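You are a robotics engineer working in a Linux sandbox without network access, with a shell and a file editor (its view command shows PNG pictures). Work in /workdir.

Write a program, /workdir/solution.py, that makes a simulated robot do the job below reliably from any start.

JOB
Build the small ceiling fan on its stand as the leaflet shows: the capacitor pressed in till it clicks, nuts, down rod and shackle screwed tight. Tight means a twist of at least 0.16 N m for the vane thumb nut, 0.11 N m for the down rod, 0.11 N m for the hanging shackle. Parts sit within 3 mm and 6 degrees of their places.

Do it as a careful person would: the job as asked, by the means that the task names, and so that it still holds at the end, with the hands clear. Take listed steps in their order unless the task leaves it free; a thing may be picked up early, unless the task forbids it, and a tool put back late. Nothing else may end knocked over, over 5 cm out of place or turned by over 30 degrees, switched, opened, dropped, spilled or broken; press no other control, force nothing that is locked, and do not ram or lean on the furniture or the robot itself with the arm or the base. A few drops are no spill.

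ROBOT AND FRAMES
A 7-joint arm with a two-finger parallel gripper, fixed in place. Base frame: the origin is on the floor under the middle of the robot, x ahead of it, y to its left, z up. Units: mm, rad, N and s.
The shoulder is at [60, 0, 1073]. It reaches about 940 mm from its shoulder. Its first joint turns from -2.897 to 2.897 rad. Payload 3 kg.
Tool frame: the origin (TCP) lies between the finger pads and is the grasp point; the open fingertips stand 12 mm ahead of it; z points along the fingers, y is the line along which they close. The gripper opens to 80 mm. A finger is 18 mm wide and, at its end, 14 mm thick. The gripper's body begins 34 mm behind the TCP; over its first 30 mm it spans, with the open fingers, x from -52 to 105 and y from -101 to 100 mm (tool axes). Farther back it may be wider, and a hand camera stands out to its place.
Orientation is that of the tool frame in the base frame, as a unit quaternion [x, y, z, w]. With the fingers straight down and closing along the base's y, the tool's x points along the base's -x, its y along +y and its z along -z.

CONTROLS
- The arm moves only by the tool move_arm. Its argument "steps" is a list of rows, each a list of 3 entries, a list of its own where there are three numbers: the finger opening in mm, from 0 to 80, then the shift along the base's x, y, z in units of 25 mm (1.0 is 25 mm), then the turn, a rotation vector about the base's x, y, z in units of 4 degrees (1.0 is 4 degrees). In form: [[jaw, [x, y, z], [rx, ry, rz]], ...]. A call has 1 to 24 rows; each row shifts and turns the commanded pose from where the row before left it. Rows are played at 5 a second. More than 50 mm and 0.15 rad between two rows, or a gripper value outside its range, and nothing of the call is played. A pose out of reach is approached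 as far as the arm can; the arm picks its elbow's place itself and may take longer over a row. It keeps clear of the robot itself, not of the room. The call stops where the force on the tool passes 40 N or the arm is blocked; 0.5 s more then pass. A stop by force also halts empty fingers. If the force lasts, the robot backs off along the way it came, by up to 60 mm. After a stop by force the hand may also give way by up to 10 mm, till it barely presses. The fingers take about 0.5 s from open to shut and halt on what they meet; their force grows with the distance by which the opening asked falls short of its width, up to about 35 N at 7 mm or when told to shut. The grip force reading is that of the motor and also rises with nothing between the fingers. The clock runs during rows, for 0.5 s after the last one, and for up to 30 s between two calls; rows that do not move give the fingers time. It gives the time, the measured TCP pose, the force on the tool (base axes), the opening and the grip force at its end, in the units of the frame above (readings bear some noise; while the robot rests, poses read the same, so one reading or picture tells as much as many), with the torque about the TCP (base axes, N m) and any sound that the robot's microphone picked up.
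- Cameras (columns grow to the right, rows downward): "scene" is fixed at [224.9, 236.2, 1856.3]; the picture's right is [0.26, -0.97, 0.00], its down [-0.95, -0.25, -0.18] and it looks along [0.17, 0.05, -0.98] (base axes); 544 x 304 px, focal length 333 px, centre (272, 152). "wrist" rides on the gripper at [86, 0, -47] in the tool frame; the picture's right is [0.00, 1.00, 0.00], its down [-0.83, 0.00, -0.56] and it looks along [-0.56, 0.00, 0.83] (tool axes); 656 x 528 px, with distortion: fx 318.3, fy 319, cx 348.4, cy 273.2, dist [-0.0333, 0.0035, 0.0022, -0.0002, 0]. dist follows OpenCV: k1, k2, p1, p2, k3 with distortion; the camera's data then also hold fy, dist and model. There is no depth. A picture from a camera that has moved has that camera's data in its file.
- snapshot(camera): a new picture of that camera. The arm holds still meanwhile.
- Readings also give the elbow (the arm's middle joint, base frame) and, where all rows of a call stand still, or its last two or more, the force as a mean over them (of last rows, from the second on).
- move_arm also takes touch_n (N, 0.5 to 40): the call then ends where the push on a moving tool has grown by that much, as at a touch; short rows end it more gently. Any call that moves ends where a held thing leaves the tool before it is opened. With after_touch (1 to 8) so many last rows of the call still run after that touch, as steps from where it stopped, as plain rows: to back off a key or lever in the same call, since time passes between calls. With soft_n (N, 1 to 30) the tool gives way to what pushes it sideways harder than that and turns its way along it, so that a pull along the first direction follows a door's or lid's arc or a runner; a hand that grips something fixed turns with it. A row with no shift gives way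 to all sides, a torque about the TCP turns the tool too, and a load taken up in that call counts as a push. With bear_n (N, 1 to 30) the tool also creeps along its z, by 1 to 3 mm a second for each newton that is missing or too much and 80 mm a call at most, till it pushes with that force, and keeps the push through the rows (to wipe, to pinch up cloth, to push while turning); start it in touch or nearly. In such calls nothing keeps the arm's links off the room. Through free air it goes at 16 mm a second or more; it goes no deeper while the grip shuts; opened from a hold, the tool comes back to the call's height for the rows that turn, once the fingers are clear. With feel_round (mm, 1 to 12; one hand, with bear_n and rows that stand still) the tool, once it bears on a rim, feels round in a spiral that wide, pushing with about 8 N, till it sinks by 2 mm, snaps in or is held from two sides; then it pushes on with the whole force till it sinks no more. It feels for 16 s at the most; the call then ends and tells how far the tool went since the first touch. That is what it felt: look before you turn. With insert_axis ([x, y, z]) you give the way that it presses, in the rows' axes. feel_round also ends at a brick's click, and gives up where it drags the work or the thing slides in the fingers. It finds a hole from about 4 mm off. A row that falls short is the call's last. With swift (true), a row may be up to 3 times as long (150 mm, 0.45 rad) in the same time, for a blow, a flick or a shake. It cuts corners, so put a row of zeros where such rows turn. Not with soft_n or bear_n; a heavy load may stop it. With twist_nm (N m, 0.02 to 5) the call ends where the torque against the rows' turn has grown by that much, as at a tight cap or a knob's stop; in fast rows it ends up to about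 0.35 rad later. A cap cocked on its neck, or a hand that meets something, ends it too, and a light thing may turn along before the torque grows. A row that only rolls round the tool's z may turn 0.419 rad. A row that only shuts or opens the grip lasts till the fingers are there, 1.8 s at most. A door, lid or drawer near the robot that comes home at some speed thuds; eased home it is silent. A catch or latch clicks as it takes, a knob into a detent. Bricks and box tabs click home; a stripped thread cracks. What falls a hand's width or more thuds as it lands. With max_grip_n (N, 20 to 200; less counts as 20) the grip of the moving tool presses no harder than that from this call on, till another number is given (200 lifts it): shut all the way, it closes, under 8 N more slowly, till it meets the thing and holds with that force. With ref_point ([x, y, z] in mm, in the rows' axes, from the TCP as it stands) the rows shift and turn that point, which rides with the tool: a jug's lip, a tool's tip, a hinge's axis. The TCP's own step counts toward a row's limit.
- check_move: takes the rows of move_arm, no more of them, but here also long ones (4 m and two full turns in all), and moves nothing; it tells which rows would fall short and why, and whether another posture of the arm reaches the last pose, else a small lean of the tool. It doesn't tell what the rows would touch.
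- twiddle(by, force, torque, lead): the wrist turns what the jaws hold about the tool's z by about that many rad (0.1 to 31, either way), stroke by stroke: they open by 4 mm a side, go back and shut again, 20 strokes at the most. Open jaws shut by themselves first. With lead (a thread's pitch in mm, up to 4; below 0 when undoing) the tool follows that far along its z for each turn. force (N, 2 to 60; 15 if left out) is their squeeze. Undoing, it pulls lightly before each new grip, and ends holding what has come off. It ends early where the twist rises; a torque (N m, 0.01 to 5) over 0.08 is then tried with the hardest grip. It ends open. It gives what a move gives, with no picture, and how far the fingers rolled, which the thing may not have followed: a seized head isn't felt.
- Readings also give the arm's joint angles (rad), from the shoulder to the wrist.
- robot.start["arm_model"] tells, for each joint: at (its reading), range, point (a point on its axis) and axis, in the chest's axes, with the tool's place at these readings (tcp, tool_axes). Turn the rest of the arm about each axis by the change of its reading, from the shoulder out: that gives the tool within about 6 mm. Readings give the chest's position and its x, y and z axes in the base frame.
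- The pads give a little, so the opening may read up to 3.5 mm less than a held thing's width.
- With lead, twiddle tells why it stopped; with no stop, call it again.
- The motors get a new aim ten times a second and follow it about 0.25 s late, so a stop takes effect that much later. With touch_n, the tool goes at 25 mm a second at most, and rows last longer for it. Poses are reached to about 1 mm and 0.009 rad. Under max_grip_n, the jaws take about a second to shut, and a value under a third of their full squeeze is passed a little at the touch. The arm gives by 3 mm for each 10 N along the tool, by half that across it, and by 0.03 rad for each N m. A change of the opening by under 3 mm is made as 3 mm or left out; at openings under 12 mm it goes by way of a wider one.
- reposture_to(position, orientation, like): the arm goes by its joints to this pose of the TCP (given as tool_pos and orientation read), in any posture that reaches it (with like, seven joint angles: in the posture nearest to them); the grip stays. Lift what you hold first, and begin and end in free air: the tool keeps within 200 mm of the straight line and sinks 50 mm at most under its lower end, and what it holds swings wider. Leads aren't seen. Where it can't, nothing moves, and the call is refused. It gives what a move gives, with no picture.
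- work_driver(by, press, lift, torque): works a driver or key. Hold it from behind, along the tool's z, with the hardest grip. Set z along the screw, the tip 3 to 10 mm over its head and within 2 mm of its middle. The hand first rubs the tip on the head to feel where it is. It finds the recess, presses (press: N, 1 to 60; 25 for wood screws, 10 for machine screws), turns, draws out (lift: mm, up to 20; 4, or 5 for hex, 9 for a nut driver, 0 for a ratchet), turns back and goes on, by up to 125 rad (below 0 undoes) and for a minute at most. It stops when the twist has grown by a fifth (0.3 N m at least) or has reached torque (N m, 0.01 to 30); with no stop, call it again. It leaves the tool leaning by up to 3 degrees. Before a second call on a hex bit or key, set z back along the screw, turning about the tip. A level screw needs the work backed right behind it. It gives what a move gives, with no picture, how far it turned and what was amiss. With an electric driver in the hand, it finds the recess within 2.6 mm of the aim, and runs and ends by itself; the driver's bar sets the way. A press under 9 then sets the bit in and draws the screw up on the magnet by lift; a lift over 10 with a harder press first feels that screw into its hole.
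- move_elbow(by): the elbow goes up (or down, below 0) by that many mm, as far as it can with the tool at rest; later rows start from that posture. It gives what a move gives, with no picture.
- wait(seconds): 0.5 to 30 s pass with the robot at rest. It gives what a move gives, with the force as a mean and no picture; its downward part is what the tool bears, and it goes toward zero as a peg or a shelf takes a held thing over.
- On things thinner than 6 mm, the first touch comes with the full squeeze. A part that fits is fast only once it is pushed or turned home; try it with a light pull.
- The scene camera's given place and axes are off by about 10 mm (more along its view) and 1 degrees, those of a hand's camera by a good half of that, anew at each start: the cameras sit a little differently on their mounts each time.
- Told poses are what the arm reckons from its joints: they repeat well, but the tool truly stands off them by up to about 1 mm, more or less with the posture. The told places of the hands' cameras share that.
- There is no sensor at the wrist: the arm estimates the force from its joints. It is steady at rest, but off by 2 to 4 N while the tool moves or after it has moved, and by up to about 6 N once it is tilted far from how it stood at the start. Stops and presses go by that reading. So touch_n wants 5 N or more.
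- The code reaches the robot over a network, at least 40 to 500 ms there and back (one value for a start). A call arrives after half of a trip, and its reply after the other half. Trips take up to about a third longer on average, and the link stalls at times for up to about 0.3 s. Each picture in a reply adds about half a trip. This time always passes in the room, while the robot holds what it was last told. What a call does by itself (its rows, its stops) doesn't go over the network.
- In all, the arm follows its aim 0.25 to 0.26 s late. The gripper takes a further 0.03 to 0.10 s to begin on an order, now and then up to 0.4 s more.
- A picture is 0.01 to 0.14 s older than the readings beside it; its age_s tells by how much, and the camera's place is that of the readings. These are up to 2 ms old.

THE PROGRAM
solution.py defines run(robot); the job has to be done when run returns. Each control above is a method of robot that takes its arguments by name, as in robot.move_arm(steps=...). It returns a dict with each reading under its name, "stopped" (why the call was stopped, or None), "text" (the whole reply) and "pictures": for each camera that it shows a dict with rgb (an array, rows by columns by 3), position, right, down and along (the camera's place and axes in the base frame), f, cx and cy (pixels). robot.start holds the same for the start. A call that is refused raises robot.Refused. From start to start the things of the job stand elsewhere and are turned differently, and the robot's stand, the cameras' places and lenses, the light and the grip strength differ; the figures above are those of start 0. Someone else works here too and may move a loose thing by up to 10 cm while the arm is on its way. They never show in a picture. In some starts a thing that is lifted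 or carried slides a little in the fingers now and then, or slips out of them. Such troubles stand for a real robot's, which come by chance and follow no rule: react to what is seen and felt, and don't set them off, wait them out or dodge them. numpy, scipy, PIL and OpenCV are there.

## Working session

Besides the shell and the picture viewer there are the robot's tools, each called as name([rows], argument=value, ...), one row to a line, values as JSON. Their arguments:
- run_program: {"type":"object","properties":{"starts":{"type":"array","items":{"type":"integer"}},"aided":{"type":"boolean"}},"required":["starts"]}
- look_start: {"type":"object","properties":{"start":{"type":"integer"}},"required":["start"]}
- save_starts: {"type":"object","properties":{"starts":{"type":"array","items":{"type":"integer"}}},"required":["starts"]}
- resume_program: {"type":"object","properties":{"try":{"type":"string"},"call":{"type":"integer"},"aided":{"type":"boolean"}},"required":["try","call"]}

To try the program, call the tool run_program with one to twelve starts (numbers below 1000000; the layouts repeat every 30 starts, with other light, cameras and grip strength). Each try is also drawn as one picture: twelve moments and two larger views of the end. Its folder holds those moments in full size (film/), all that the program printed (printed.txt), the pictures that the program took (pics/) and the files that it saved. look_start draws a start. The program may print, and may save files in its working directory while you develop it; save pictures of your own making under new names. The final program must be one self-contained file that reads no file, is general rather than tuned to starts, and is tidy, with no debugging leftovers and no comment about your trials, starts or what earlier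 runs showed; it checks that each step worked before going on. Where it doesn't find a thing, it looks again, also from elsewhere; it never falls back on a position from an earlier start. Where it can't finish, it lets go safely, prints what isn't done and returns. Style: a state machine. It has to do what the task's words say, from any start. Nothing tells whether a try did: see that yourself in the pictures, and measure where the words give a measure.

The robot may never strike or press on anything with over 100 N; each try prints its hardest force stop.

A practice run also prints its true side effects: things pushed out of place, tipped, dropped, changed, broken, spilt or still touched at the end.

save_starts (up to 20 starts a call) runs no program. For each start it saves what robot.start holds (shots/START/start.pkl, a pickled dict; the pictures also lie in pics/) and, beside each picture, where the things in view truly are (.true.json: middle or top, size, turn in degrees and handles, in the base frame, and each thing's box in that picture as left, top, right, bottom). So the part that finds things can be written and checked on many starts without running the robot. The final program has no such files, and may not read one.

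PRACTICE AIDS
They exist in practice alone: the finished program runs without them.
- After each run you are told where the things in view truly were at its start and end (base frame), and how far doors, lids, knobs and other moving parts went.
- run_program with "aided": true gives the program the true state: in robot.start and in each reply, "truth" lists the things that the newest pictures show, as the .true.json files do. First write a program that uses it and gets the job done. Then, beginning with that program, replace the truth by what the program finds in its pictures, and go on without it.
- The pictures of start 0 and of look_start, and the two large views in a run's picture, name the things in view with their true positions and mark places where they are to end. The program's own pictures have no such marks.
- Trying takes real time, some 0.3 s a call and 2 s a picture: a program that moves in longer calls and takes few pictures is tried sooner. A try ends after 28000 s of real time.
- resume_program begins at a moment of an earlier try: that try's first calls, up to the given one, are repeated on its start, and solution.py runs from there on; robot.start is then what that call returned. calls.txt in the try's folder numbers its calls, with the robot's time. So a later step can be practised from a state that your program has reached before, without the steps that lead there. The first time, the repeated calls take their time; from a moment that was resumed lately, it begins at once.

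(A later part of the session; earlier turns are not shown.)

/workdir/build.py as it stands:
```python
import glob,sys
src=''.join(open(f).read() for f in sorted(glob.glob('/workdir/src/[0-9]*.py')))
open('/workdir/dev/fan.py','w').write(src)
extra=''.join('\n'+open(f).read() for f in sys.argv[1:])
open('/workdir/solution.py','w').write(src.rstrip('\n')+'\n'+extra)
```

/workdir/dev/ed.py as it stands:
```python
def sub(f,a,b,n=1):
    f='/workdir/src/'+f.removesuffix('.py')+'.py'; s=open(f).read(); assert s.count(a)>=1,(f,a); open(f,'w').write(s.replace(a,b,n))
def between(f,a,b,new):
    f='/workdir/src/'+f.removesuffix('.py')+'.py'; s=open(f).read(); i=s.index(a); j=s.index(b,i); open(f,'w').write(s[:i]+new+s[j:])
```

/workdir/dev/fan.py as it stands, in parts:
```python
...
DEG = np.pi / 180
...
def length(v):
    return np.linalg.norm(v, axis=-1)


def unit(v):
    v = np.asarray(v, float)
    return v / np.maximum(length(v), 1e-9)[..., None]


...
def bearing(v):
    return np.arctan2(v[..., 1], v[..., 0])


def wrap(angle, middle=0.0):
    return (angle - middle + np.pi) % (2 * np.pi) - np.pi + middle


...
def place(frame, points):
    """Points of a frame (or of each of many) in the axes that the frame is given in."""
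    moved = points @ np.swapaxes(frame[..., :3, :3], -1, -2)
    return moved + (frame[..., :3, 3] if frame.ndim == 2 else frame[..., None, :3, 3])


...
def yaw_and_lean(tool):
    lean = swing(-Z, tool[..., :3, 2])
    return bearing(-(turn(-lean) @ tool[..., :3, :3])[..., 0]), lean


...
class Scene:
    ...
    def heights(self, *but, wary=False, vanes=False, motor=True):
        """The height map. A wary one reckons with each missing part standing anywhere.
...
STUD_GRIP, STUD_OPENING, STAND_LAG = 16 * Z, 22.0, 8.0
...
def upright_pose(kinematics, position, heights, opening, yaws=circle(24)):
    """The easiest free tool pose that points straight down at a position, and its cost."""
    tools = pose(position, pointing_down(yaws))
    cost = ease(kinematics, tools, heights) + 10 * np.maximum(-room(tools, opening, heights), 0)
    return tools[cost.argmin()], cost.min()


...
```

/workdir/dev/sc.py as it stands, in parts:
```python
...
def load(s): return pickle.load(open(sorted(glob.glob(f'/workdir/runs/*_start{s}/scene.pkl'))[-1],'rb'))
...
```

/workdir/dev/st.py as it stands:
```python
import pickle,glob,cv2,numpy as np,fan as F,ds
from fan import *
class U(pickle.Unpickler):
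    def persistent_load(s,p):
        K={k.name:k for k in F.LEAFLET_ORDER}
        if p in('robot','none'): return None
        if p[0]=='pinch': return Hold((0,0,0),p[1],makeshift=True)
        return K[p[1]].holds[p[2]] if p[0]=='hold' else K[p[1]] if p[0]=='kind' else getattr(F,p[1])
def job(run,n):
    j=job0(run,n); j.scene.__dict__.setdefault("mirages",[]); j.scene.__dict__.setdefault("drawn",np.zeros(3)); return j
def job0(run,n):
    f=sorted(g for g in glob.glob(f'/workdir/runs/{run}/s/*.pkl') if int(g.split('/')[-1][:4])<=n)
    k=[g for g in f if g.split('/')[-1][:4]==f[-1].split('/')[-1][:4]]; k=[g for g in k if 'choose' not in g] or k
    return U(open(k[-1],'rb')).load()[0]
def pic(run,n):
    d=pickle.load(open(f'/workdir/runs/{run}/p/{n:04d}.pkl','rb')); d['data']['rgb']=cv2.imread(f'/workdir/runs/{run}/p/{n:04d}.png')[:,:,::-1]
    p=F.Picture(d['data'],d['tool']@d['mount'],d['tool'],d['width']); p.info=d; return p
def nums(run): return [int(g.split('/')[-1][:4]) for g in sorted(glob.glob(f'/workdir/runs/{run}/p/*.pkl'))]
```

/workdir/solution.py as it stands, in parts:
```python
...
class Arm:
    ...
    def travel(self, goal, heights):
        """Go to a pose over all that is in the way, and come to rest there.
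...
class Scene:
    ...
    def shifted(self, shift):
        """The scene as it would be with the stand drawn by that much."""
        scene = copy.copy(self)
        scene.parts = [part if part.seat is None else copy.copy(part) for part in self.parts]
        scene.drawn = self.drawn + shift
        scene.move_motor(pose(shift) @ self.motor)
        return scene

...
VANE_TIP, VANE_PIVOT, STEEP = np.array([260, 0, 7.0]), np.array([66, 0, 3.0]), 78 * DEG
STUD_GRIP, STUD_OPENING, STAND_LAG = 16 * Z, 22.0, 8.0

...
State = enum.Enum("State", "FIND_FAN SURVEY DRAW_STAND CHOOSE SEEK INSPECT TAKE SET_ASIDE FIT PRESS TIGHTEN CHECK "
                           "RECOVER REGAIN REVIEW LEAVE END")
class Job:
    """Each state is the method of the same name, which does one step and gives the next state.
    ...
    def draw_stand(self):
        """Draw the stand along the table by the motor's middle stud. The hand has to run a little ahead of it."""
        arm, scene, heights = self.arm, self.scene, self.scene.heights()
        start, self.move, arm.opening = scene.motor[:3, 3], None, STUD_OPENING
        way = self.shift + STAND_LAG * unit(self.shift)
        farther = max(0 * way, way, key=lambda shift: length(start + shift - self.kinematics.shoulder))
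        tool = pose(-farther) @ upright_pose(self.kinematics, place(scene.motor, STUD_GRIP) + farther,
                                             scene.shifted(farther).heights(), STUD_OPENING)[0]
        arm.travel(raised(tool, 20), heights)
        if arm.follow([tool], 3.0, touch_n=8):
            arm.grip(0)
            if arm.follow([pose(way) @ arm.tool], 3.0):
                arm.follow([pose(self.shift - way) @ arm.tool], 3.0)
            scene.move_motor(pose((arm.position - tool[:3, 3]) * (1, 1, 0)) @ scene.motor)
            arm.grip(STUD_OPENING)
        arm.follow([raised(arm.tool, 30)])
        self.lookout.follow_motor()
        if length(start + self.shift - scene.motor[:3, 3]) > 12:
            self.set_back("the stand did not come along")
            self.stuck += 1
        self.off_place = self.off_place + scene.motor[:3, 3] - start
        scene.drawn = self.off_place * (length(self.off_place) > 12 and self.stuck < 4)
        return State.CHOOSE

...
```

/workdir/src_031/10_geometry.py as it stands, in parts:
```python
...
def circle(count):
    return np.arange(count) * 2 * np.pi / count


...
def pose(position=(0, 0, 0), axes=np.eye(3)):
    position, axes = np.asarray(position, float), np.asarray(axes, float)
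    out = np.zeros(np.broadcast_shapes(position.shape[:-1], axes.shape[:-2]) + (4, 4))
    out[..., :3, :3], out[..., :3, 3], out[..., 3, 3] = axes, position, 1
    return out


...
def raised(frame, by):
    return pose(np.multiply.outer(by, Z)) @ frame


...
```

View /workdir/view/m.png

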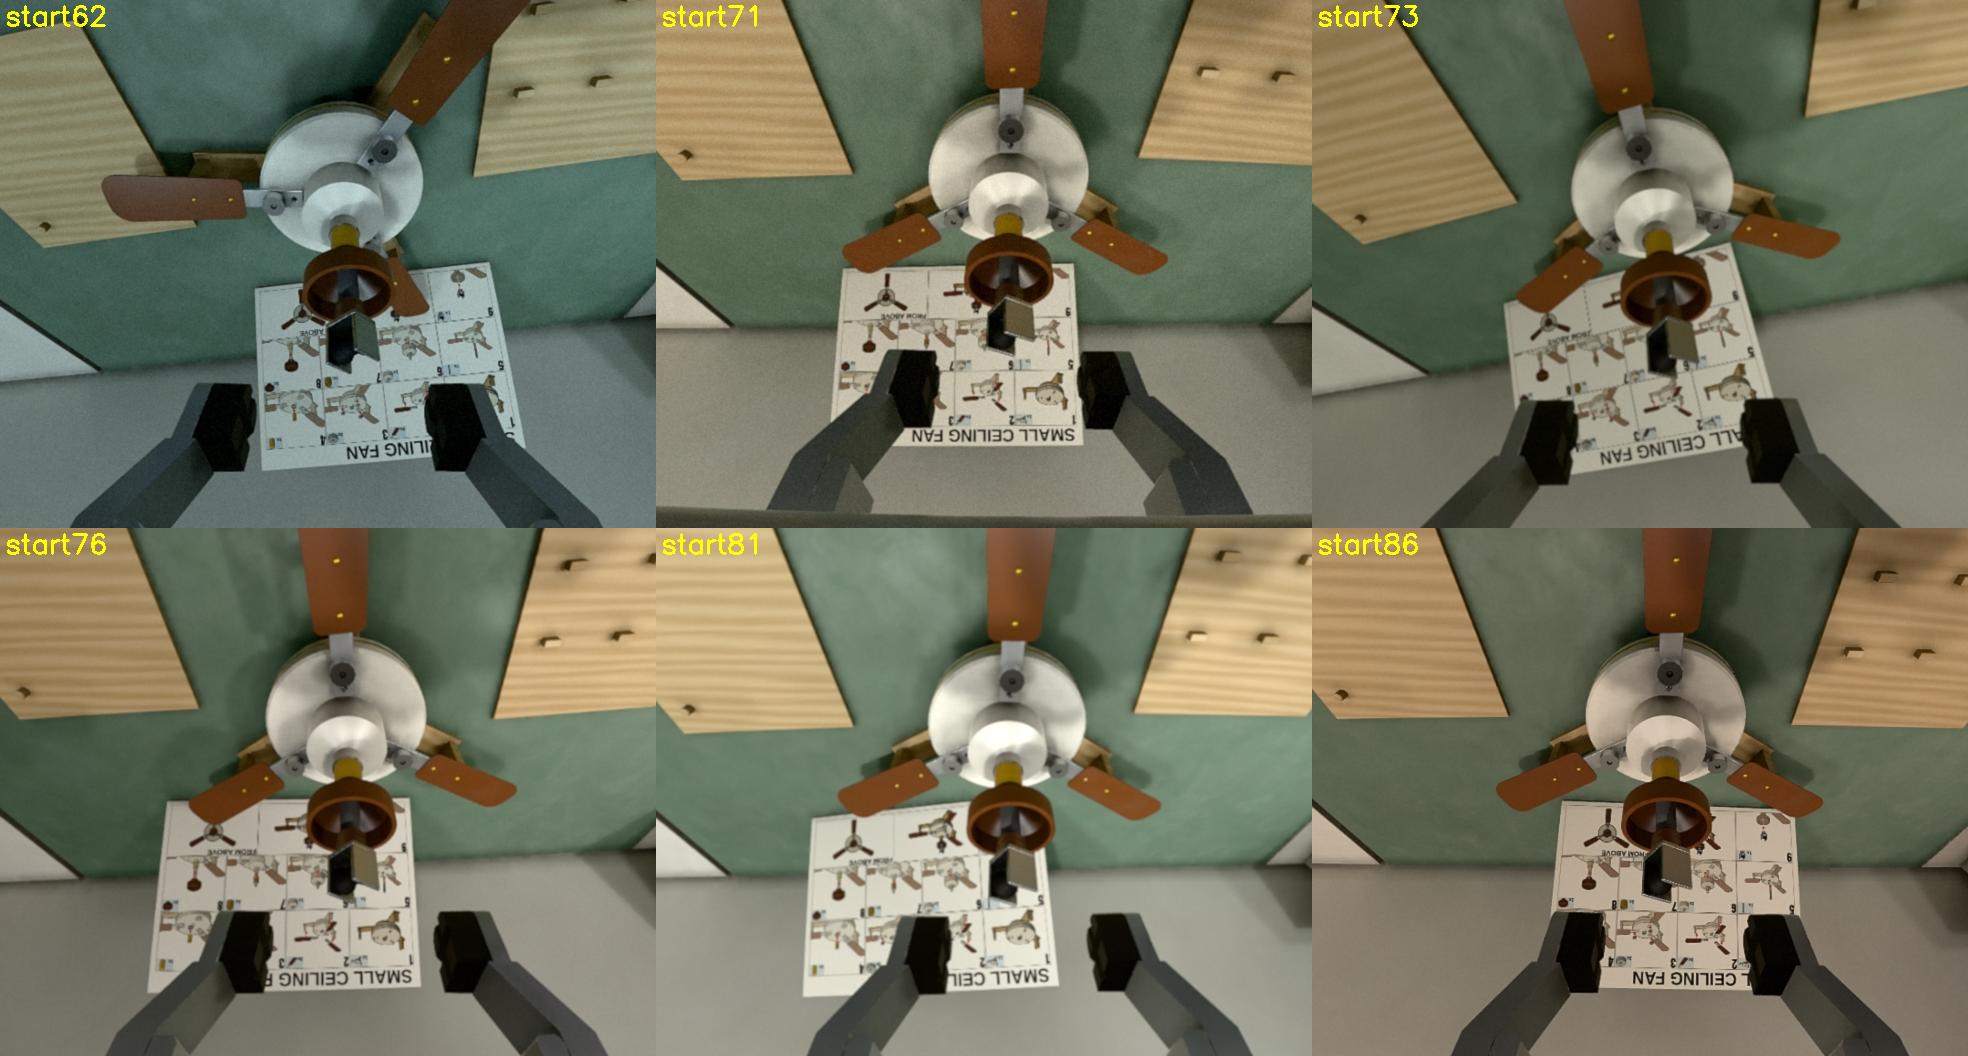

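```bash
cd /workdir; for r in 031_start69 031_start74 031_start88 030_start14 030_start28; do echo == $r; grep -A6 "DRAW_STAND" runs/$r/log.txt | sed -n 2,7p | cut -c1-150; done; sed -n '/^def upright_pose/,/^def /p' src/80_planner.py; sed -n '/^def clear_shifts/,/^def /p' src/80_planner.py; sed -n '/^def freeing_shift/,$p' src/80_planner.py
```

```text
== 031_start69
    .58 move  p [585.5 563.2 848. ] F [ 1.2  0.6 -1.3] T0.08 w 22.6 j3 0.04 j7 0.05 
    .59 move {'touch_n': 8} p [584.8 564.2 828.2] F [ 1.   0.3 -2.2] T0.03 w 22.6 j3 0.04 j7 0.05 
    .60 move  p [585.4 563.4 827.8] F [ 2.9 -1.  -2.5] T0.10 w 11.4 j3 0.04 j7 0.05 
    .61 move  p [555.4 533.7 827.9] F [12.5 10.7 -2.4] T0.07 w 11.4 j3 0.04 j7 0.06 
    .62 move  p [555.5 533.8 827.9] F [-7.2 -9.6  0.9] T0.02 w 11.4 j3 0.04 j7 0.06 
    .63 move  p [555.5 533.8 827.9] F [ 1.  -0.8 -2.6] T0.01 w 22.4 j3 0.04 j7 0.06 
== 031_start74
    .40 move  p [404.2 658.1 848.2] F [0.3 2.9 0.5] T-0.04 w 22.5 j3 -0.09 j7 0.25 
    .41 move {'touch_n': 8} p [402.6 657.  827.9] F [-1.4  1.4  2. ] T0.04 w 22.5 j3 -0.09 j7 0.27 
    .42 move  p [402.3 657.3 828.1] F [-2.4  3.2  2.7] T0.04 w 11.3 j3 -0.09 j7 0.26 
    .43 move  p [407.6 618.5 828.8] F [-6.2 16.1  0.6] T-0.09 w 11.3 j3 -0.09 j7 0.22 
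    .44 move  p [407.6 618.6 828.8] F [-9.3 -6.7  4.9] T-0.15 w 11.3 j3 -0.09 j7 0.23 
    .45 move  p [407.6 618.6 828.8] F [-0.7  1.3  0.6] T-0.12 w 22.5 j3 -0.09 j7 0.23 
== 031_start88
    .42 move  p [640.2 538.7 848.3] F [ 0.9 -1.2 -1. ] T0.04 w 21.9 j3 -0.06 j7 -0.06 
    .43 move {'touch_n': 8} p [640.9 538.9 828. ] F [ 1.5 -1.1  0.3] T0.05 w 21.9 j3 -0.06 j7 -0.06 
    .44 move  p [640.8 539.  828.1] F [ 0.5 -0.5  0.9] T0.02 w 11.3 j3 -0.06 j7 -0.06 
    .45 move  p [620.3 502.3 828.2] F [ 5.1 10.9 -0.9] T-0.11 w 11.3 j3 -0.06 j7 -0.09 
    .46 move  p [620.4 502.4 828.3] F [-10.9 -10.2   4.5] T-0.08 w 11.3 j3 -0.06 j7 -0.08 
    .47 move  p [620.4 502.3 828.3] F [ 1.4 -0.4 -0.7] T-0.07 w 22.4 j3 -0.06 j7 -0.08 
== 030_start14
    .58 move  p [404.8 658.1 847.8] F [-0.3 -0.2  1.1] T0.18 w 22.3 j3 -0.03 j7 0.03 
    .59 move {'touch_n': 8} p [404.5 658.7 828.1] F [ 0.5 -0.8  0.1] T0.04 w 22.3 j3 -0.02 j7 0.03 
    .60 move  p [404.2 660.  828.8] F [-0.5  1.6  0.4] T0.06 w 11.0 j3 -0.02 j7 0.04 
    .61 move  p [410.  620.2 829. ] F [-6.  11.2  1.1] T-0.06 w 11.3 j3 -0.02 j7 -0.01 
    .62 move  p [410.  620.1 829. ] F [-7.9 -9.1  4.9] T0.02 w 11.0 j3 -0.02 j7 -0.00 
    .63 move  p [410.  620.2 829.1] F [-0.1 -0.2  1. ] T-0.07 w 22.1 j3 -0.02 j7 -0.00 
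== 030_start28
    .38 move  p [639.2 539.1 847.7] F [-1.1  1.5 -1.3] T-0.09 w 22.6 j3 0.12 j7 0.00 
    .39 move {'touch_n': 8} p [639.  539.6 828.5] F [-0.7  1.6 -0.6] T-0.13 w 22.6 j3 0.12 j7 0.01 
    .40 move  p [639.5 538.9 828.3] F [ 1.2 -0.5 -0.7] T-0.13 w 11.5 j3 0.12 j7 0.01 
    .41 move  p [617.6 503.5 828.6] F [ 3.8 15.4 -0.3] T0.03 w 11.5 j3 0.08 j7 -0.01 
    .42 move  p [617.6 503.5 828.6] F [-11.9  -3.8   3.7] T-0.01 w 11.5 j3 0.08 j7 -0.01 
    .43 move  p [617.6 503.5 828.6] F [-0.5  2.7 -0.1] T-0.02 w 22.3 j3 0.08 j7 -0.01 
def upright_pose(kinematics, position, heights, opening, yaws=circle(24)):
    """The easiest free tool pose that points straight down at a position, and its cost."""
    tools = pose(position, pointing_down(yaws))
    cost = ease(kinematics, tools, heights) + 10 * np.maximum(-room(tools, opening, heights), 0)
    return tools[cost.argmin()], cost.min()


class Planner:
    """Finds the cheapest way for one part to a seat: in one grip, or by way of resting places.

    The parts in `gone` are reckoned to be out of the way. The resting places leave room for the `waiting`
    move. The height maps are of `now`, of the `final` time when the part is fitted, and of `both`.
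    """

    def __init__(self, kinematics, scene, part, seat=None, gone=(), waiting=None):
        self.kinematics, self.scene, self.part, self.kind = kinematics, scene, part, part.kind
        self.seat = scene.free_seats(part.kind)[0] if seat is None else seat
        self.waiting, self.home, self.known_values = waiting, scene.shifted(-scene.drawn), {}
        self.now = scene.heights(part, *gone)
        self.both = self.final = self.home.heights(part, *gone, vanes=self.kind is not VANES)
        if scene.drawn.any():
            self.both = HeightMap([], np.maximum(self.now.tops, self.final.tops))

    def reaching(self, hold, frames, some_grips, heights, may_rise=0.0, most_slope=0.8, most_lean=MOST_LEAN):
        """For each grip, the least cost over the part's poses, and the tool's pose for that."""
        tools = (frames[None] @ some_grips[:, None]).reshape(-1, 4, 4)
        cost, rise = np.full(len(tools), np.inf), np.zeros(len(tools))
        live = np.flatnonzero((-tools[:, 2, 2] > np.cos(most_lean)) & (np.abs(tools[:, 2, 1]) < most_slope))
        rise[live] = np.maximum(-room(tools[live], hold.opening, heights), 0)
        live, tools = live[rise[live] <= may_rise], raised(tools, rise)
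        live = live[room(backed(hold, tools[live], 15), hold.opening, heights) >= 0]
        if len(live):
            cost[live] = ease(self.kinematics, tools[live], heights) + rise[live] / 60 + 4 * tools[live, 2, 1] ** 2
            live = live[np.isfinite(cost[live])]
            for spare in (2, 6):
                cost[live] += room(tools[live], hold.opening, heights, spare) < -0.01
        best = np.arange(len(some_grips)) * len(frames) + cost.reshape(len(some_grips), -1).argmin(1)
        return cost[best], tools[best]

    def taking(self, hold, some_grips, heights):
        """The costs and tool poses for taking the part where it lies. A pose that has failed costs more."""
        kind, frame = self.kind, self.part.frame
        frames = (pose(frame[:3, 3], stood(frame[:3, 2])) if kind.round else frame) @ turns(kind.symmetry)
        if kind.reversible:
            frames = np.concatenate([frames, spun(kind.shape, frames, X, np.pi)])
        cost, tools = self.reaching(hold, frames, some_grips, heights)
        return cost + 4 * sum(alike(tools, failed, (1, 1, 1, 0.1)) for failed in self.scene.failed), tools

    def seating(self, hold, some_grips):
        """The costs and tool poses for putting the part on its seat, as far down as it goes in the hand."""
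        kind, seat = self.kind, self.home.seat(self.kind, self.seat)
        if hold.makeshift:
            return np.full(len(some_grips), np.inf), some_grips
        frames = raised(seat, 0.0 if kind.snaps else kind.rest) @ turns(1 if kind is VANES else 24)
        cost, tools = self.reaching(hold, frames, some_grips, self.final, kind.entry - 20 if kind.slides else 1.5)
        camera_outward = np.sum(tools[:, :3, 0] * seat[:3, 0], 1) > 0
        return cost + 3 * (kind is VANES) * camera_outward, tools

    def resting(self, hold, frame, some_grips):
        """The costs and tool poses for setting the part down in a pose, and for laying it down from its tip."""
        frames, tipped = frame @ turns(min(self.kind.symmetry, 12)), on_its_tip(self.kind, frame)
        cost, tools = self.reaching(hold, frames, some_grips, self.both, most_slope=0.27,
                                    most_lean=75 * DEG if tipped else MOST_LEAN)
        for k in np.flatnonzero(np.isfinite(cost) & tipped):
            path = laying_down(frame, some_grips[k])[1]
            on_pivot = length(place(inverse(some_grips[k]), VANE_PIVOT) - PAD_MIDDLE * Z) < 5.2
            free = room(path, hold.opening, self.both).min() > 0
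            cost[k] += ease(self.kinematics, path, self.both).max() / 4 if on_pivot and free else np.inf
        return cost, tools

    def roomy_spots(self, count=4):
        """The spots of the boards and the table that are clear for the part, and where the hand is freest."""
        scene, heights, radius = self.scene, self.both, min(self.kind.shape.radius, 45)
        spots = np.vstack([scene.table, *(place(board, patch((0, 0), 100, 25, [0])) for board in scene.boards)])
        footprints = spots[:, None] + (0.7 * radius + 6) * heading(circle(12))
        away = length((spots - self.home.motor[:3, 3])[:, :2]) / (150 + 2 * radius)
        clear = ((heights.gap(spots[:, None], radius + 8) > -0.5) & (away > 0.65)
                 & (np.abs(heights.under(footprints) - spots[:, 2:]).max(1) < 0.5))
        if self.waiting is not None:
            swept = self.waiting.swept()
            low = HeightMap([swept[swept[:, 2] < BOARD_TOP + 2 * self.kind.shape.radius + 12]])
            clear &= low.gap(spots[:, None], radius + 26) > -0.5
            away = np.minimum(away, length(spots - self.waiting.part.middle) / NEIGHBOURHOOD)
        if not clear.any():
            return
        spots, away = spots[clear], np.minimum(away[clear], 1)
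        ways = np.concatenate([pointing_down(circle(8), lean * DEG * heading(circle(8) + np.pi / 2))
                               for lean in (-45, 0, 45)])
        tools = pose(spots[:, None] + 18 * Z, ways).reshape(-1, 4, 4)
        cost = np.where(room(tools, 36, heights, 4) >= 0, ease(self.kinematics, tools, heights), np.inf)
        freedom = np.exp(-cost / 3).reshape(len(spots), -1).sum(1) * away ** 6
        for _ in range(count):
            if freedom.max() > 0:
                spot = spots[freedom.argmax()]
                freedom[length(spots - spot) < 120] = 0
                yield spot

    def lanes(self):
        """Poses for a vane on its free rests, flat or a little rolled.

        An overturned one lies either way round, or stands on its tip to be laid down right side up.
        """
        lanes = self.scene.boards[0] @ pose([(-150, y, VANE_RESTS - BOARD_TOP) for y in (-85, 0, 85)])
        attitudes = spun(VANE, pose(), X, np.array([0, -15, 15]) * DEG)
        if self.part.frame[2, 2] < 0:
            attitudes = np.array([*pose(axes=about(X, np.pi)) @ attitudes, *pose(265 * X, about(Y, np.pi)) @ attitudes,
                                  pose(VANE_TIP, about(Y, STEEP)) @ pose(-VANE_TIP)])
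        points = VANE.surface(4.0)
        frames = (lanes[self.both.gap_of(lanes, points, 8) > -0.8, None] @ attitudes).reshape(-1, 4, 4)
        frames = raised(frames, 0.3 - self.both.gap_of(frames, points, 0))
        return frames[place(frames, points)[..., 2].min(1) < VANE_RESTS + 2]

    def places(self):
        """Free poses for the part: a vane's on the rests; others' at roomy spots, and near the motor's rim.

        There the hand can lean with its camera downward, which it takes to turn a small part upright.
        """
        shape, scene = self.kind.shape, self.scene
        if self.kind is VANES:
            return self.lanes()
        upright, overturned = turns(1 if self.kind.round else 4), self.part.frame[2, 2] < -0.5
        ways = np.vstack([heading(circle(8)), *[-Z] * int(overturned)])
        attitudes = np.concatenate([upright, pose(axes=stood(ways)) @ pose(-shape.middle)])
        frames = [pose(spot) @ attitudes for spot in self.roomy_spots()]
        if shape.radius < 35 and self.waiting is None and not scene.drawn.any():
            frames += [pose(spot) @ (attitudes if overturned else upright)
                       for spot in place(scene.motor, 74 * heading(circle(3)))]
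        frames = np.concatenate([attitudes[:0], *frames])
        frames = raised(frames, 0.3 - scene.floor().gap_of(frames, shape.surface(4.0), 0))
        return frames[self.both.gap_of(frames, shape.surface(4.0), 6) > -0.5]

    def options(self, cramped):
        """Each hold with its grips and their costs."""
        return [(hold, *grips(self.kind, hold, cramped)) for hold in self.kind.holds]

    def values(self, cramped):
        """For each resting place, the cost of getting from there to the seat, were the part to lie a little low.

        A vane settles flat on its rests. Right side up it can always be fitted from there, and a fallen
        one is better off there anyhow.
        """
        if cramped not in self.known_values:
            options, frames = self.options(cramped), raised(self.places, -0.7)
            if self.kind is VANES:
                frames = spun(VANE, frames, X, -np.arctan(frames[:, 2, 1] / frames[:, 2, 2]))
            onward = final = np.concatenate([self.seating(hold, some)[0] for hold, some, _ in options])
            there = np.array([np.hstack([self.resting(hold, frame, some)[0] + cost for hold, some, cost in options])
                              for frame in frames]).reshape(-1, len(final))
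            most = np.full(len(there), 30 if self.scene.fallen(self.part) else np.inf)
            most[(self.places[:, 2, 2] > 0) & (self.kind is VANES)] = 0
            for _ in range(3):
                values = np.minimum((there + onward).min(1), most) + REGRIP_COST
                onward = np.minimum(final, (there + values[:, None]).min(0, initial=np.inf))
            self.known_values[cramped] = values
        return self.known_values[cramped]

    def setting_aside(self, hold, some_grips, cramped):
        """The costs and tool poses for going on by way of a resting place. One that was tried before costs more."""
        cost, tools = np.full(len(some_grips), np.inf), some_grips.copy()
        for frame, value in zip(self.places, self.values(cramped)):
            if np.isfinite(value):
                there, tools_there = self.resting(hold, frame, some_grips)
                there += value + length((frame - self.part.frame)[:3, 3]) / 300
                there += REGRIP_COST * sum(alike(frame, rest, (0, 0, 1, 0.03)) for rest in self.part.rests)
                better = there < cost
                cost[better], tools[better] = there[better], tools_there[better]
        return cost, tools

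    def complete(self, hold, some_grips, costs, tools, aside, cramped):
        """The best move that begins with one of these grips, or None. Nothing is fitted while the stand is away."""
        if not aside and self.scene.drawn.any():
            return None
        onward, ends = self.setting_aside(hold, some_grips, cramped) if aside else self.seating(hold, some_grips)
        k = (costs + onward).argmin()
        move = Move(self.part, hold, some_grips[k], tools[k], ends[k] @ inverse(some_grips[k]),
                    None if aside else self.seat, costs[k] + onward[k])
        return move if np.isfinite(move.cost) else None

    def plan(self, aside, cramped, pinch=False):
        """The best move to the seat or aside, by one of the part's holds or else by a pinch; or None."""
        moves = []
        for hold, some, cost in pinches(self.part) if pinch else self.options(cramped):
            first, tools = self.taking(hold, some, self.now)
            live = np.isfinite(first)
            if live.any():
                moves.append(self.complete(hold, some[live], (cost + first)[live], tools[live], aside, cramped))
        return cheapest(moves)

    def best(self):
        """The move to make, or None if the part cannot be taken by one of its holds."""
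        return (self.plan(aside=False, cramped=False)
                or cheapest([self.plan(aside=True, cramped=False), self.plan(aside=False, cramped=True)])
                or self.plan(aside=True, cramped=True))

    def openness(self, heights):
        """2 if the part can be taken without leaning the hand far, 1 if only by leaning it, else 0."""
        takings = (self.taking(hold, some, heights) for hold, some, _ in self.options(False))
        return max((np.isfinite(cost) * (1 + (tilt(tools) > 150 * DEG))).max() for cost, tools in takings)

    def pinching(self):
        return self.plan(aside=True, cramped=True, pinch=True)


def clearing(kinematics, scene, part, waiting=None):
def clear_shifts(scene, ways, lengths):
    """The shifts of the stand, toward one of the bearings and by one of the lengths, on which it meets nothing.

    Its feet stay on what is known to be table.
    """
    loose, ground = scene.loose(), scene.floor()
    ground.tops[ground.cells(scene.table)] = BOARD_TOP
    around = scene.heights(*(part for part in scene.parts if part not in loose), motor=False)
    fan = np.vstack([place(frame, shape.surface(4.0)) for shape, frame in scene.bodies(*loose)])
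    feet = place(scene.motor @ ARMS, 90 * X[None])[:, 0]
    for way in heading(ways):
        along = np.outer(lengths, way)
        on_table = ground.spread(70)[ground.cells(feet + along[:, None])].min(1) > TABLE
        yield from along[np.cumprod(on_table & (around.gap_of(pose(along), fan, 4) > -0.5)).astype(bool)]


def nearer_place(kinematics, scene):
def freeing_shift(kinematics, scene, kind, tried):
    """The shortest shift of the stand that lets the hand get at a part of this kind, with some to spare; or None."""
    parts = [part for part in due(scene, kind) if length(part.middle - scene.motor[:3, 3]) < 380]
    shifts = [shift for shift in sorted(clear_shifts(scene, circle(18), np.arange(12, 169, 12)), key=length)
              if all(length(shift - other) > 15 for other in tried)]
    hopeless = 0
    for spare, shift, part in itertools.product((12, 0), shifts, parts):
        there = scene.shifted(shift - spare * unit(shift))
        if upright_pose(kinematics, place(scene.motor, STUD_GRIP) + shift, there.heights(), STUD_OPENING)[1] < 8:
            planner = Planner(kinematics, there, part)
            if length(shift) > spare and planner.best():
                return shift
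            hopeless += bool(planner.known_values)
        if hopeless > 15:
            break
    return None
```

```bash
cd /workdir/dev; cat > t74.py <<'E'
from st import *
np.set_printoptions(precision=1,suppress=True,linewidth=220)
for run,n in (('031_start65',50),('031_start69',57),('031_start74',39),('031_start88',41)):
    f=glob.glob(f'/workdir/runs/{run}/s/{n:04d}_draw_stand.pkl')[0]; j=U(open(f,'rb')).load()[0]; s=j.scene
    p=place(s.motor,STUD_GRIP); b=bearing(j.shift); print(run,'shift',j.shift,'rel. inward %.0f'%np.degrees(wrap(b-bearing(j.kinematics.shoulder-p))), 'dist %.0f'%length((p-j.kinematics.shoulder)[:2]))
    t,c=upright_pose(j.kinematics,p,s.heights(),STUD_OPENING); print('  now: cost %.1f'%c,'angle(closing, shift) %.0f'%np.degrees(np.arccos(abs(t[:3,1]@unit(j.shift)))),'lean %.0f'%np.degrees(length(yaw_and_lean(t)[1])))
    out=[]
    for a in range(-180,180,15):
        t,c=upright_pose(j.kinematics,p,s.heights(),STUD_OPENING,np.array([b+a*DEG])); out.append('%d:%.1f/%.0f'%(a,c,np.degrees(length(yaw_and_lean(t)[1]))))
    print('  ',' '.join(out))
E
OMP_NUM_THREADS=1 timeout 300 python t74.py
```

```text
031_start65 shift [-23.   -9.8   0. ] rel. inward -20 dist 752
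  now: cost 0.8 angle(closing, shift) 68 lean 0
   -180:48.8/0 -165:0.8/0 -150:0.7/0 -135:48.7/0 -120:48.7/0 -105:48.7/0 -90:48.7/0 -75:48.8/0 -60:48.8/0 -45:48.9/0 -30:48.9/0 -15:49.0/0 0:49.1/0 15:1.2/0 30:2.0/0 45:inf/0 60:inf/0 75:inf/0 90:50.8/0 105:49.3/0 120:49.2/0 135:49.1/0 150:49.0/0 165:48.9/0
031_start69 shift [-25.9 -27.8   0. ] rel. inward 0 dist 770
  now: cost 0.8 angle(closing, shift) 88 lean 0
   -180:0.8/0 -165:48.7/0 -150:48.7/0 -135:48.7/0 -120:48.7/0 -105:48.7/0 -90:48.8/0 -75:48.8/0 -60:48.9/0 -45:48.9/0 -30:49.0/0 -15:49.1/0 0:1.3/0 15:50.8/0 30:inf/0 45:inf/0 60:inf/0 75:50.8/0 90:49.3/0 105:49.1/0 120:49.0/0 135:48.9/0 150:48.9/0 165:48.8/0
031_start74 shift [  8.2 -37.1   0. ] rel. inward 40 dist 742
  now: cost 0.1 angle(closing, shift) 33 lean 0
   -180:48.0/0 -165:48.0/0 -150:48.0/0 -135:48.0/0 -120:48.1/0 -105:48.2/0 -90:48.2/0 -75:48.3/0 -60:0.4/0 -45:49.2/0 -30:50.0/0 -15:inf/0 0:inf/0 15:inf/0 30:50.8/0 45:49.3/0 60:48.5/0 75:48.4/0 90:48.3/0 105:48.2/0 120:0.1/0 135:48.1/0 150:48.0/0 165:48.0/0
031_start88 shift [-17.3 -33.8   0. ] rel. inward 20 dist 792
  now: cost 2.2 angle(closing, shift) 72 lean 0
   -180:50.1/0 -165:50.1/0 -150:50.1/0 -135:50.1/0 -120:50.1/0 -105:50.2/0 -90:50.2/0 -75:50.3/0 -60:50.4/0 -45:50.5/0 -30:2.6/0 -15:2.7/0 0:50.8/0 15:inf/0 30:inf/0 45:inf/0 60:50.7/0 75:50.6/0 90:50.5/0 105:50.4/0 120:50.3/0 135:50.3/0 150:2.2/0 165:2.1/0
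```

```bash
cd /workdir/dev; cp -r ../src ../src_038; cp ../solution.py ../solution_038.py.txt; cat > e1.py <<'E'
from ed import *
sub('80_planner','STUD_GRIP, STUD_OPENING, STAND_LAG = 16 * Z, 22.0, 8.0','STUD_GRIP, STUD_OPENING, STAND_LAG = 21 * Z, 22.0, 5.0')
between('90_job','''        """Draw the stand along the table by the motor's middle stud.''','''        arm.travel(raised(tool, 20), heights)''','''        """Draw the stand along the table by the motor's middle stud. The hand has to run a little ahead of it.

        If there is room, the fingers close along the way, so that the stud cannot slide out between them.
        """
        arm, scene, heights = self.arm, self.scene, self.scene.heights()
        start, self.move, arm.opening = scene.motor[:3, 3], None, STUD_OPENING
        way = self.shift + STAND_LAG * unit(self.shift)
        farther = max(0 * way, way, key=lambda shift: length(start + shift - self.kinematics.shoulder))
        stud, there = place(scene.motor, STUD_GRIP) + farther, scene.shifted(farther).heights()
        for yaws in (bearing(way) + np.pi / 2 + circle(2), circle(24)):
            tool, cost = upright_pose(self.kinematics, stud, there, STUD_OPENING, yaws)
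            if cost < 8:
                break
        tool = pose(-farther) @ tool
''')
E
python e1.py; cd ..; awk 'length>120' src/*.py; cat > dev/hook.py <<'E'
def _hook(R):
    def choose(s): print('off_place',s.off_place,'drawn',s.scene.drawn); return State.END
    Job.choose=choose
_hook(R)
E
python build.py dev/wrap.py; grep -n "def circle" -A3 src/10_geometry.py
```

```text
43:def circle(count):
44-    return np.arange(count) * 2 * np.pi / count
45-
46-
```

run_program(starts=[65,76,71,74,88], aided=true)

```text
start 65: the program ran to its end; ended at 229 s after 72 calls; force stops 0; side effects: none; picture: runs/039_start65/film.png
truly, at the start (base frame, mm): fan motor middle [583.0, 488.0, 785.0], turned -45.0 degrees; fan vane middle [244.0, 711.0, 766.0], turned 44.0 degrees; fan vane middle [303.0, 649.0, 766.0], turned 44.0 degrees; fan vane middle [362.0, 588.0, 766.0], turned 44.0 degrees; motor canopy middle [837.0, 308.0, 781.0], turned -1.0 degrees; rod sleeve middle [729.0, 202.0, 763.0], turned -173.0 degrees; ceiling canopy middle [736.0, 58.0, 772.0], turned -87.0 degrees; vane thumb nut middle [679.0, 174.0, 755.0], turned -165.0 degrees; vane thumb nut middle [697.0, 243.0, 755.0], turned 113.0 degrees; vane thumb nut middle [722.0, 283.0, 755.0], turned -54.0 degrees; capacitor middle [826.0, 101.0, 758.0], turned 39.0 degrees; down rod middle [880.0, 169.0, 832.0], turned -54.0 degrees; hanging shackle middle [810.0, 146.0, 761.0], turned -154.0 degrees
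truly, at the end (base frame, mm): fan motor middle [560.0, 477.0, 785.0], turned -47.0 degrees; fan vane middle [244.0, 711.0, 766.0], turned 44.0 degrees; fan vane middle [303.0, 649.0, 766.0], turned 44.0 degrees; fan vane middle [362.0, 588.0, 766.0], turned 44.0 degrees; motor canopy middle [837.0, 308.0, 781.0], turned -1.0 degrees; ceiling canopy middle [736.0, 58.0, 772.0], turned -87.0 degrees; vane thumb nut middle [722.0, 283.0, 755.0], turned -54.0 degrees; capacitor middle [826.0, 101.0, 758.0], turned 39.0 degrees; down rod middle [880.0, 169.0, 832.0], turned -54.0 degrees; hanging shackle middle [810.0, 146.0, 761.0], turned -154.0 degrees; leaflet middle [826.0, 693.0, 873.0], turned -43.0 degrees; parts board middle [761.0, 187.0, 750.0], turned -54.0 degrees
END setbacks 0 calls 72 cpu 40 MB 337 done 0

start 76: the program ran to its end; ended at 191 s after 62 calls; force stops 0; side effects: none; picture: runs/039_start76/film.png
truly, at the start (base frame, mm): fan motor middle [598.0, 499.0, 785.0], turned -44.0 degrees; fan vane middle [251.0, 736.0, 766.0], turned 47.0 degrees; fan vane middle [313.0, 679.0, 766.0], turned 47.0 degrees; fan vane middle [376.0, 621.0, 766.0], turned 47.0 degrees; motor canopy middle [811.0, 316.0, 780.0], turned -178.0 degrees; rod sleeve middle [689.0, 198.0, 763.0], turned -46.0 degrees; ceiling canopy middle [733.0, 94.0, 772.0], turned -46.0 degrees; vane thumb nut middle [660.0, 147.0, 755.0], turned 10.0 degrees; vane thumb nut middle [640.0, 241.0, 755.0], turned -46.0 degrees; vane thumb nut middle [665.0, 270.0, 755.0], turned -136.0 degrees; capacitor middle [727.0, 273.0, 758.0], turned 85.0 degrees; down rod middle [855.0, 191.0, 832.0], turned -46.0 degrees; hanging shackle middle [760.0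, 194.0, 761.0], turned -80.0 degrees
truly, at the end (base frame, mm): fan motor middle [570.0, 471.0, 785.0], turned -44.0 degrees; fan vane middle [251.0, 736.0, 766.0], turned 47.0 degrees; fan vane middle [313.0, 679.0, 766.0], turned 47.0 degrees; fan vane middle [376.0, 621.0, 766.0], turned 47.0 degrees; motor canopy middle [811.0, 316.0, 780.0], turned -178.0 degrees; rod sleeve middle [689.0, 198.0, 763.0], turned -46.0 degrees; ceiling canopy middle [733.0, 94.0, 772.0], turned -46.0 degrees; vane thumb nut middle [660.0, 147.0, 755.0], turned 10.0 degrees; vane thumb nut middle [640.0, 241.0, 755.0], turned -46.0 degrees; vane thumb nut middle [665.0, 270.0, 755.0], turned -136.0 degrees; capacitor middle [727.0, 273.0, 758.0], turned 85.0 degrees; down rod middle [855.0, 191.0, 832.0], turned -46.0 degrees; hanging shackle middle [760.0, 194.0, 761.0], turned -80.0 degrees; leaflet middle [881.0, 624.0, 873.0], turned -49.0 degrees; parts board middle [735.0, 193.0, 750.0], turned -46.0 degrees
END setbacks 0 calls 62 cpu 38 MB 334 done 0

start 71: the program ran to its end; ended at 179 s after 58 calls; force stops 0; side effects: none; picture: runs/039_start71/film.png
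truly, at the start (base frame, mm): fan motor middle [589.0, 490.0, 785.0], turned -45.0 degrees; fan vane middle [231.0, 709.0, 766.0], turned 42.0 degrees; fan vane middle [288.0, 647.0, 766.0], turned 42.0 degrees; fan vane middle [346.0, 584.0, 766.0], turned 42.0 degrees; motor canopy middle [788.0, 260.0, 782.0], turned -45.0 degrees; rod sleeve middle [672.0, 245.0, 763.0], turned -177.0 degrees; ceiling canopy middle [728.0, 62.0, 772.0], turned 130.0 degrees; vane thumb nut middle [766.0, 165.0, 755.0], turned 167.0 degrees; vane thumb nut middle [621.0, 136.0, 749.0], turned -65.0 degrees; vane thumb nut middle [798.0, 387.0, 747.0], turned 148.0 degrees; capacitor middle [725.0, 200.0, 758.0], turned -22.0 degrees; down rod middle [866.0, 201.0, 832.0], turned -45.0 degrees; hanging shackle middle [694.0, 151.0, 761.0], turned -44.0 degrees
truly, at the end (base frame, mm): fan motor middle [552.0, 487.0, 785.0], turned -47.0 degrees; fan vane middle [231.0, 709.0, 766.0], turned 42.0 degrees; fan vane middle [288.0, 647.0, 766.0], turned 42.0 degrees; fan vane middle [346.0, 584.0, 766.0], turned 42.0 degrees; motor canopy middle [736.0, 289.0, 782.0], turned -45.0 degrees; ceiling canopy middle [728.0, 62.0, 772.0], turned 130.0 degrees; vane thumb nut middle [766.0, 165.0, 755.0], turned 167.0 degrees; down rod middle [866.0, 201.0, 832.0], turned -45.0 degrees; leaflet middle [864.0, 664.0, 873.0], turned -44.0 degrees; parts board middle [745.0, 201.0, 750.0], turned -45.0 degrees
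END setbacks 0 calls 58 cpu 38 MB 332 done 0

start 74: the program ran to its end; ended at 178 s after 56 calls; force stops 0; side effects: none; picture: runs/039_start74/film.png
truly, at the start (base frame, mm): fan motor middle [377.0, 632.0, 785.0], turned -45.0 degrees; fan vane middle [28.0, 842.0, 766.0], turned 45.0 degrees; fan vane middle [87.0, 782.0, 766.0], turned 45.0 degrees; fan vane middle [147.0, 721.0, 766.0], turned 45.0 degrees; motor canopy middle [570.0, 417.0, 782.0], turned 138.0 degrees; rod sleeve middle [468.0, 325.0, 763.0], turned 134.0 degrees; ceiling canopy middle [517.0, 194.0, 772.0], turned 5.0 degrees; vane thumb nut middle [600.0, 310.0, 755.0], turned 110.0 degrees; vane thumb nut middle [412.0, 351.0, 755.0], turned -19.0 degrees; vane thumb nut middle [472.0, 408.0, 755.0], turned -71.0 degrees; capacitor middle [524.0, 325.0, 758.0], turned 154.0 degrees; down rod middle [653.0, 342.0, 832.0], turned -45.0 degrees; hanging shackle middle [697.0, 377.0, 758.0], turned -47.0 degrees
truly, at the end (base frame, mm): fan motor middle [383.0, 594.0, 785.0], turned -43.0 degrees; fan vane middle [28.0, 842.0, 766.0], turned 45.0 degrees; fan vane middle [87.0, 782.0, 766.0], turned 45.0 degrees; fan vane middle [147.0, 721.0, 766.0], turned 45.0 degrees; motor canopy middle [570.0, 417.0, 782.0], turned 138.0 degrees; rod sleeve middle [468.0, 325.0, 763.0], turned 134.0 degrees; ceiling canopy middle [517.0, 194.0, 772.0], turned 5.0 degrees; vane thumb nut middle [412.0, 351.0, 755.0], turned -19.0 degrees; vane thumb nut middle [472.0, 408.0, 755.0], turned -71.0 degrees; capacitor middle [524.0, 325.0, 758.0], turned 154.0 degrees; leaflet middle [604.0, 849.0, 873.0], turned -47.0 degrees; parts board middle [533.0, 342.0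, 750.0], turned -45.0 degrees
END setbacks 0 calls 56 cpu 37 MB 335 done 0

start 88: the program ran to its end; ended at 174 s after 58 calls; force stops 0; side effects: none; picture: runs/039_start88/film.png
truly, at the start (base frame, mm): fan motor middle [615.0, 512.0, 785.0], turned -43.0 degrees; fan vane middle [276.0, 750.0, 766.0], turned 42.0 degrees; fan vane middle [333.0, 687.0, 766.0], turned 42.0 degrees; fan vane middle [390.0, 624.0, 766.0], turned 42.0 degrees; motor canopy middle [800.0, 261.0, 782.0], turned 56.0 degrees; rod sleeve middle [719.0, 189.0, 763.0], turned 156.0 degrees; ceiling canopy middle [754.0, 56.0, 772.0], turned 96.0 degrees; vane thumb nut middle [588.0, 169.0, 749.0], turned 126.0 degrees; vane thumb nut middle [676.0, 240.0, 755.0], turned 151.0 degrees; vane thumb nut middle [742.0, 336.0, 755.0], turned 34.0 degrees; capacitor middle [637.0, 180.0, 758.0], turned 113.0 degrees; down rod middle [866.0, 201.0, 832.0], turned -45.0 degrees; hanging shackle middle [838.0, 124.0, 761.0], turned -162.0 degrees; parts board middle [745.0, 201.0, 750.0], turned -45.0 degrees
truly, at the end (base frame, mm): fan motor middle [597.0, 479.0, 785.0], turned -41.0 degrees; fan vane middle [276.0, 750.0, 766.0], turned 42.0 degrees; fan vane middle [333.0, 687.0, 766.0], turned 42.0 degrees; fan vane middle [390.0, 624.0, 766.0], turned 42.0 degrees; motor canopy middle [800.0, 261.0, 782.0], turned 56.0 degrees; rod sleeve middle [719.0, 189.0, 763.0], turned 156.0 degrees; ceiling canopy middle [754.0, 56.0, 772.0], turned 96.0 degrees; vane thumb nut middle [588.0, 169.0, 749.0], turned 126.0 degrees; vane thumb nut middle [676.0, 240.0, 755.0], turned 151.0 degrees; vane thumb nut middle [742.0, 336.0, 755.0], turned 34.0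 degrees; capacitor middle [637.0, 180.0, 758.0], turned 113.0 degrees; down rod middle [866.0, 201.0, 832.0], turned -45.0 degrees; hanging shackle middle [838.0, 124.0, 761.0], turned -162.0 degrees; leaflet middle [836.0, 676.0, 873.0], turned -47.0 degrees; parts board middle [745.0, 201.0, 750.0], turned -45.0 degrees
END setbacks 0 calls 58 cpu 36 MB 333 done 0
```

```bash
cd /workdir; for r in runs/039_*; do echo == $r; grep -A7 "DRAW_STAND" $r/log.txt | sed -n 3,7p | cut -c1-150; grep "off_place\|!!" $r/log.txt; done
```

```text
== runs/039_start65
    .58 move {'touch_n': 8} p [608.8 513.4 833.2] F [-1.3 -2.5 -0.8] T0.03 w 21.6 j3 0.23 j7 -1.11 
    .59 move  p [609.2 513.6 833.1] F [ 0.8 -1.2 -0.5] T-0.01 w 11.3 j3 0.23 j7 -1.11 
    .60 move  p [586.9 501.6 833.4] F [16.4  7.3  0.4] T-0.03 w 11.3 j3 0.23 j7 -1.09 
    .61 move  p [586.9 501.6 833.4] F [ 3.1 -1.   1.7] T-0.03 w 11.3 j3 0.23 j7 -1.09 
    .62 move  p [584.8 503.2 832.7] F [-0.2 -1.  -0.5] T0.00 w 22.3 j3 0.23 j7 -1.09 
off_place [ 0.62 -2.18  0.  ] drawn [ 0. -0.  0.]
== runs/039_start71
    .44 move {'touch_n': 8} p [614.2 515.2 833.2] F [ 0.4  0.3 -0.7] T0.11 w 22.3 j3 0.08 j7 -0.83 
    .45 move  p [614.7 515.2 833.2] F [ 1.7  0.5 -1.5] T0.06 w 11.1 j3 0.09 j7 -0.84 
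    .46 move  p [578.6 510.1 833.7] F [17.  -0.4 -0.6] T0.04 w 11.1 j3 0.06 j7 -0.80 
    .47 move  p [578.7 510.2 833.7] F [ 4.5 -7.4  2.1] T0.04 w 11.1 j3 0.06 j7 -0.81 
    .48 move  p [578.7 510.1 833.6] F [ 0.8  0.3 -0.6] T0.12 w 22.3 j3 0.06 j7 -0.81 
off_place [ 1.21 -3.32  0.  ] drawn [ 0. -0.  0.]
== runs/039_start74
    .41 move {'touch_n': 8} p [404.3 656.9 833.5] F [-1.7  2.3  3.7] T-0.18 w 22.5 j3 0.30 j7 -2.12 
    .42 move  p [403.3 657.6 833.8] F [0.1 4.8 3.2] T-0.18 w 11.3 j3 0.30 j7 -2.12 
    .43 move  p [407.7 621.  833.7] F [-7.4 17.5  2.7] T-0.11 w 11.3 j3 0.32 j7 -2.14 
    .44 move  p [407.7 621.1 833.7] F [-8.2  4.8  5.5] T-0.09 w 11.3 j3 0.32 j7 -2.14 
    .45 move  p [407.7 621.1 833.6] F [-1.3  3.2  2.4] T-0.08 w 22.3 j3 0.32 j7 -2.14 
off_place [-3.45  0.36  0.  ] drawn [-0.  0.  0.]
== runs/039_start76
    .48 move {'touch_n': 8} p [623.9 525.  833. ] F [0.  0.3 0.9] T0.07 w 22.4 j3 0.09 j7 -1.53 
    .49 move  p [623.6 524.8 833. ] F [-3.  -1.3  2.6] T0.04 w 11.4 j3 0.09 j7 -1.53 
    .50 move  p [595.6 497.3 833.4] F [ 9.9 10.  -0.3] T0.01 w 11.4 j3 0.09 j7 -1.52 
    .51 move  p [595.6 497.4 833.4] F [-1.6  0.1  2.2] T0.02 w 11.4 j3 0.09 j7 -1.52 
    .52 move  p [596.5 497.9 833. ] F [-1.7  0.7  1.1] T0.11 w 22.2 j3 0.09 j7 -1.52 
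off_place [ 0.12 -1.04  0.  ] drawn [ 0. -0.  0.]
== runs/039_start88
    .43 move {'touch_n': 8} p [641.4 538.6 832.6] F [-0.6 -1.2  0.7] T0.15 w 21.9 j3 0.28 j7 -1.83 
    .44 move  p [641.1 538.4 832.6] F [-1.4 -2.8 -0.2] T0.13 w 11.1 j3 0.27 j7 -1.82 
    .45 move  p [621.9 505.4 833.4] F [ 6.7 13.2 -1.6] T0.15 w 11.1 j3 0.26 j7 -1.82 
    .46 move  p [621.9 505.4 833.4] F [-3.5 -0.4 -1.5] T0.06 w 11.1 j3 0.26 j7 -1.82 
    .47 move  p [621.9 505.4 833.4] F [ 0.9 -0.9 -1.6] T0.05 w 22.1 j3 0.26 j7 -1.82 
off_place [-1.23  0.65  0.  ] drawn [-0.  0.  0.]
```

```bash
cd /workdir; python build.py; awk 'length>120' solution.py; grep -nE "open\(|pickle|truth|sleep|\bos\.|sys\." solution.py; wc -l solution.py; md5sum solution.py; tail -3 solution.py
```

```text
2411 solution.py
bfffa0e3831f4d4458516ecab29617ff  solution.py

def run(robot):
    Job(robot).run()
```

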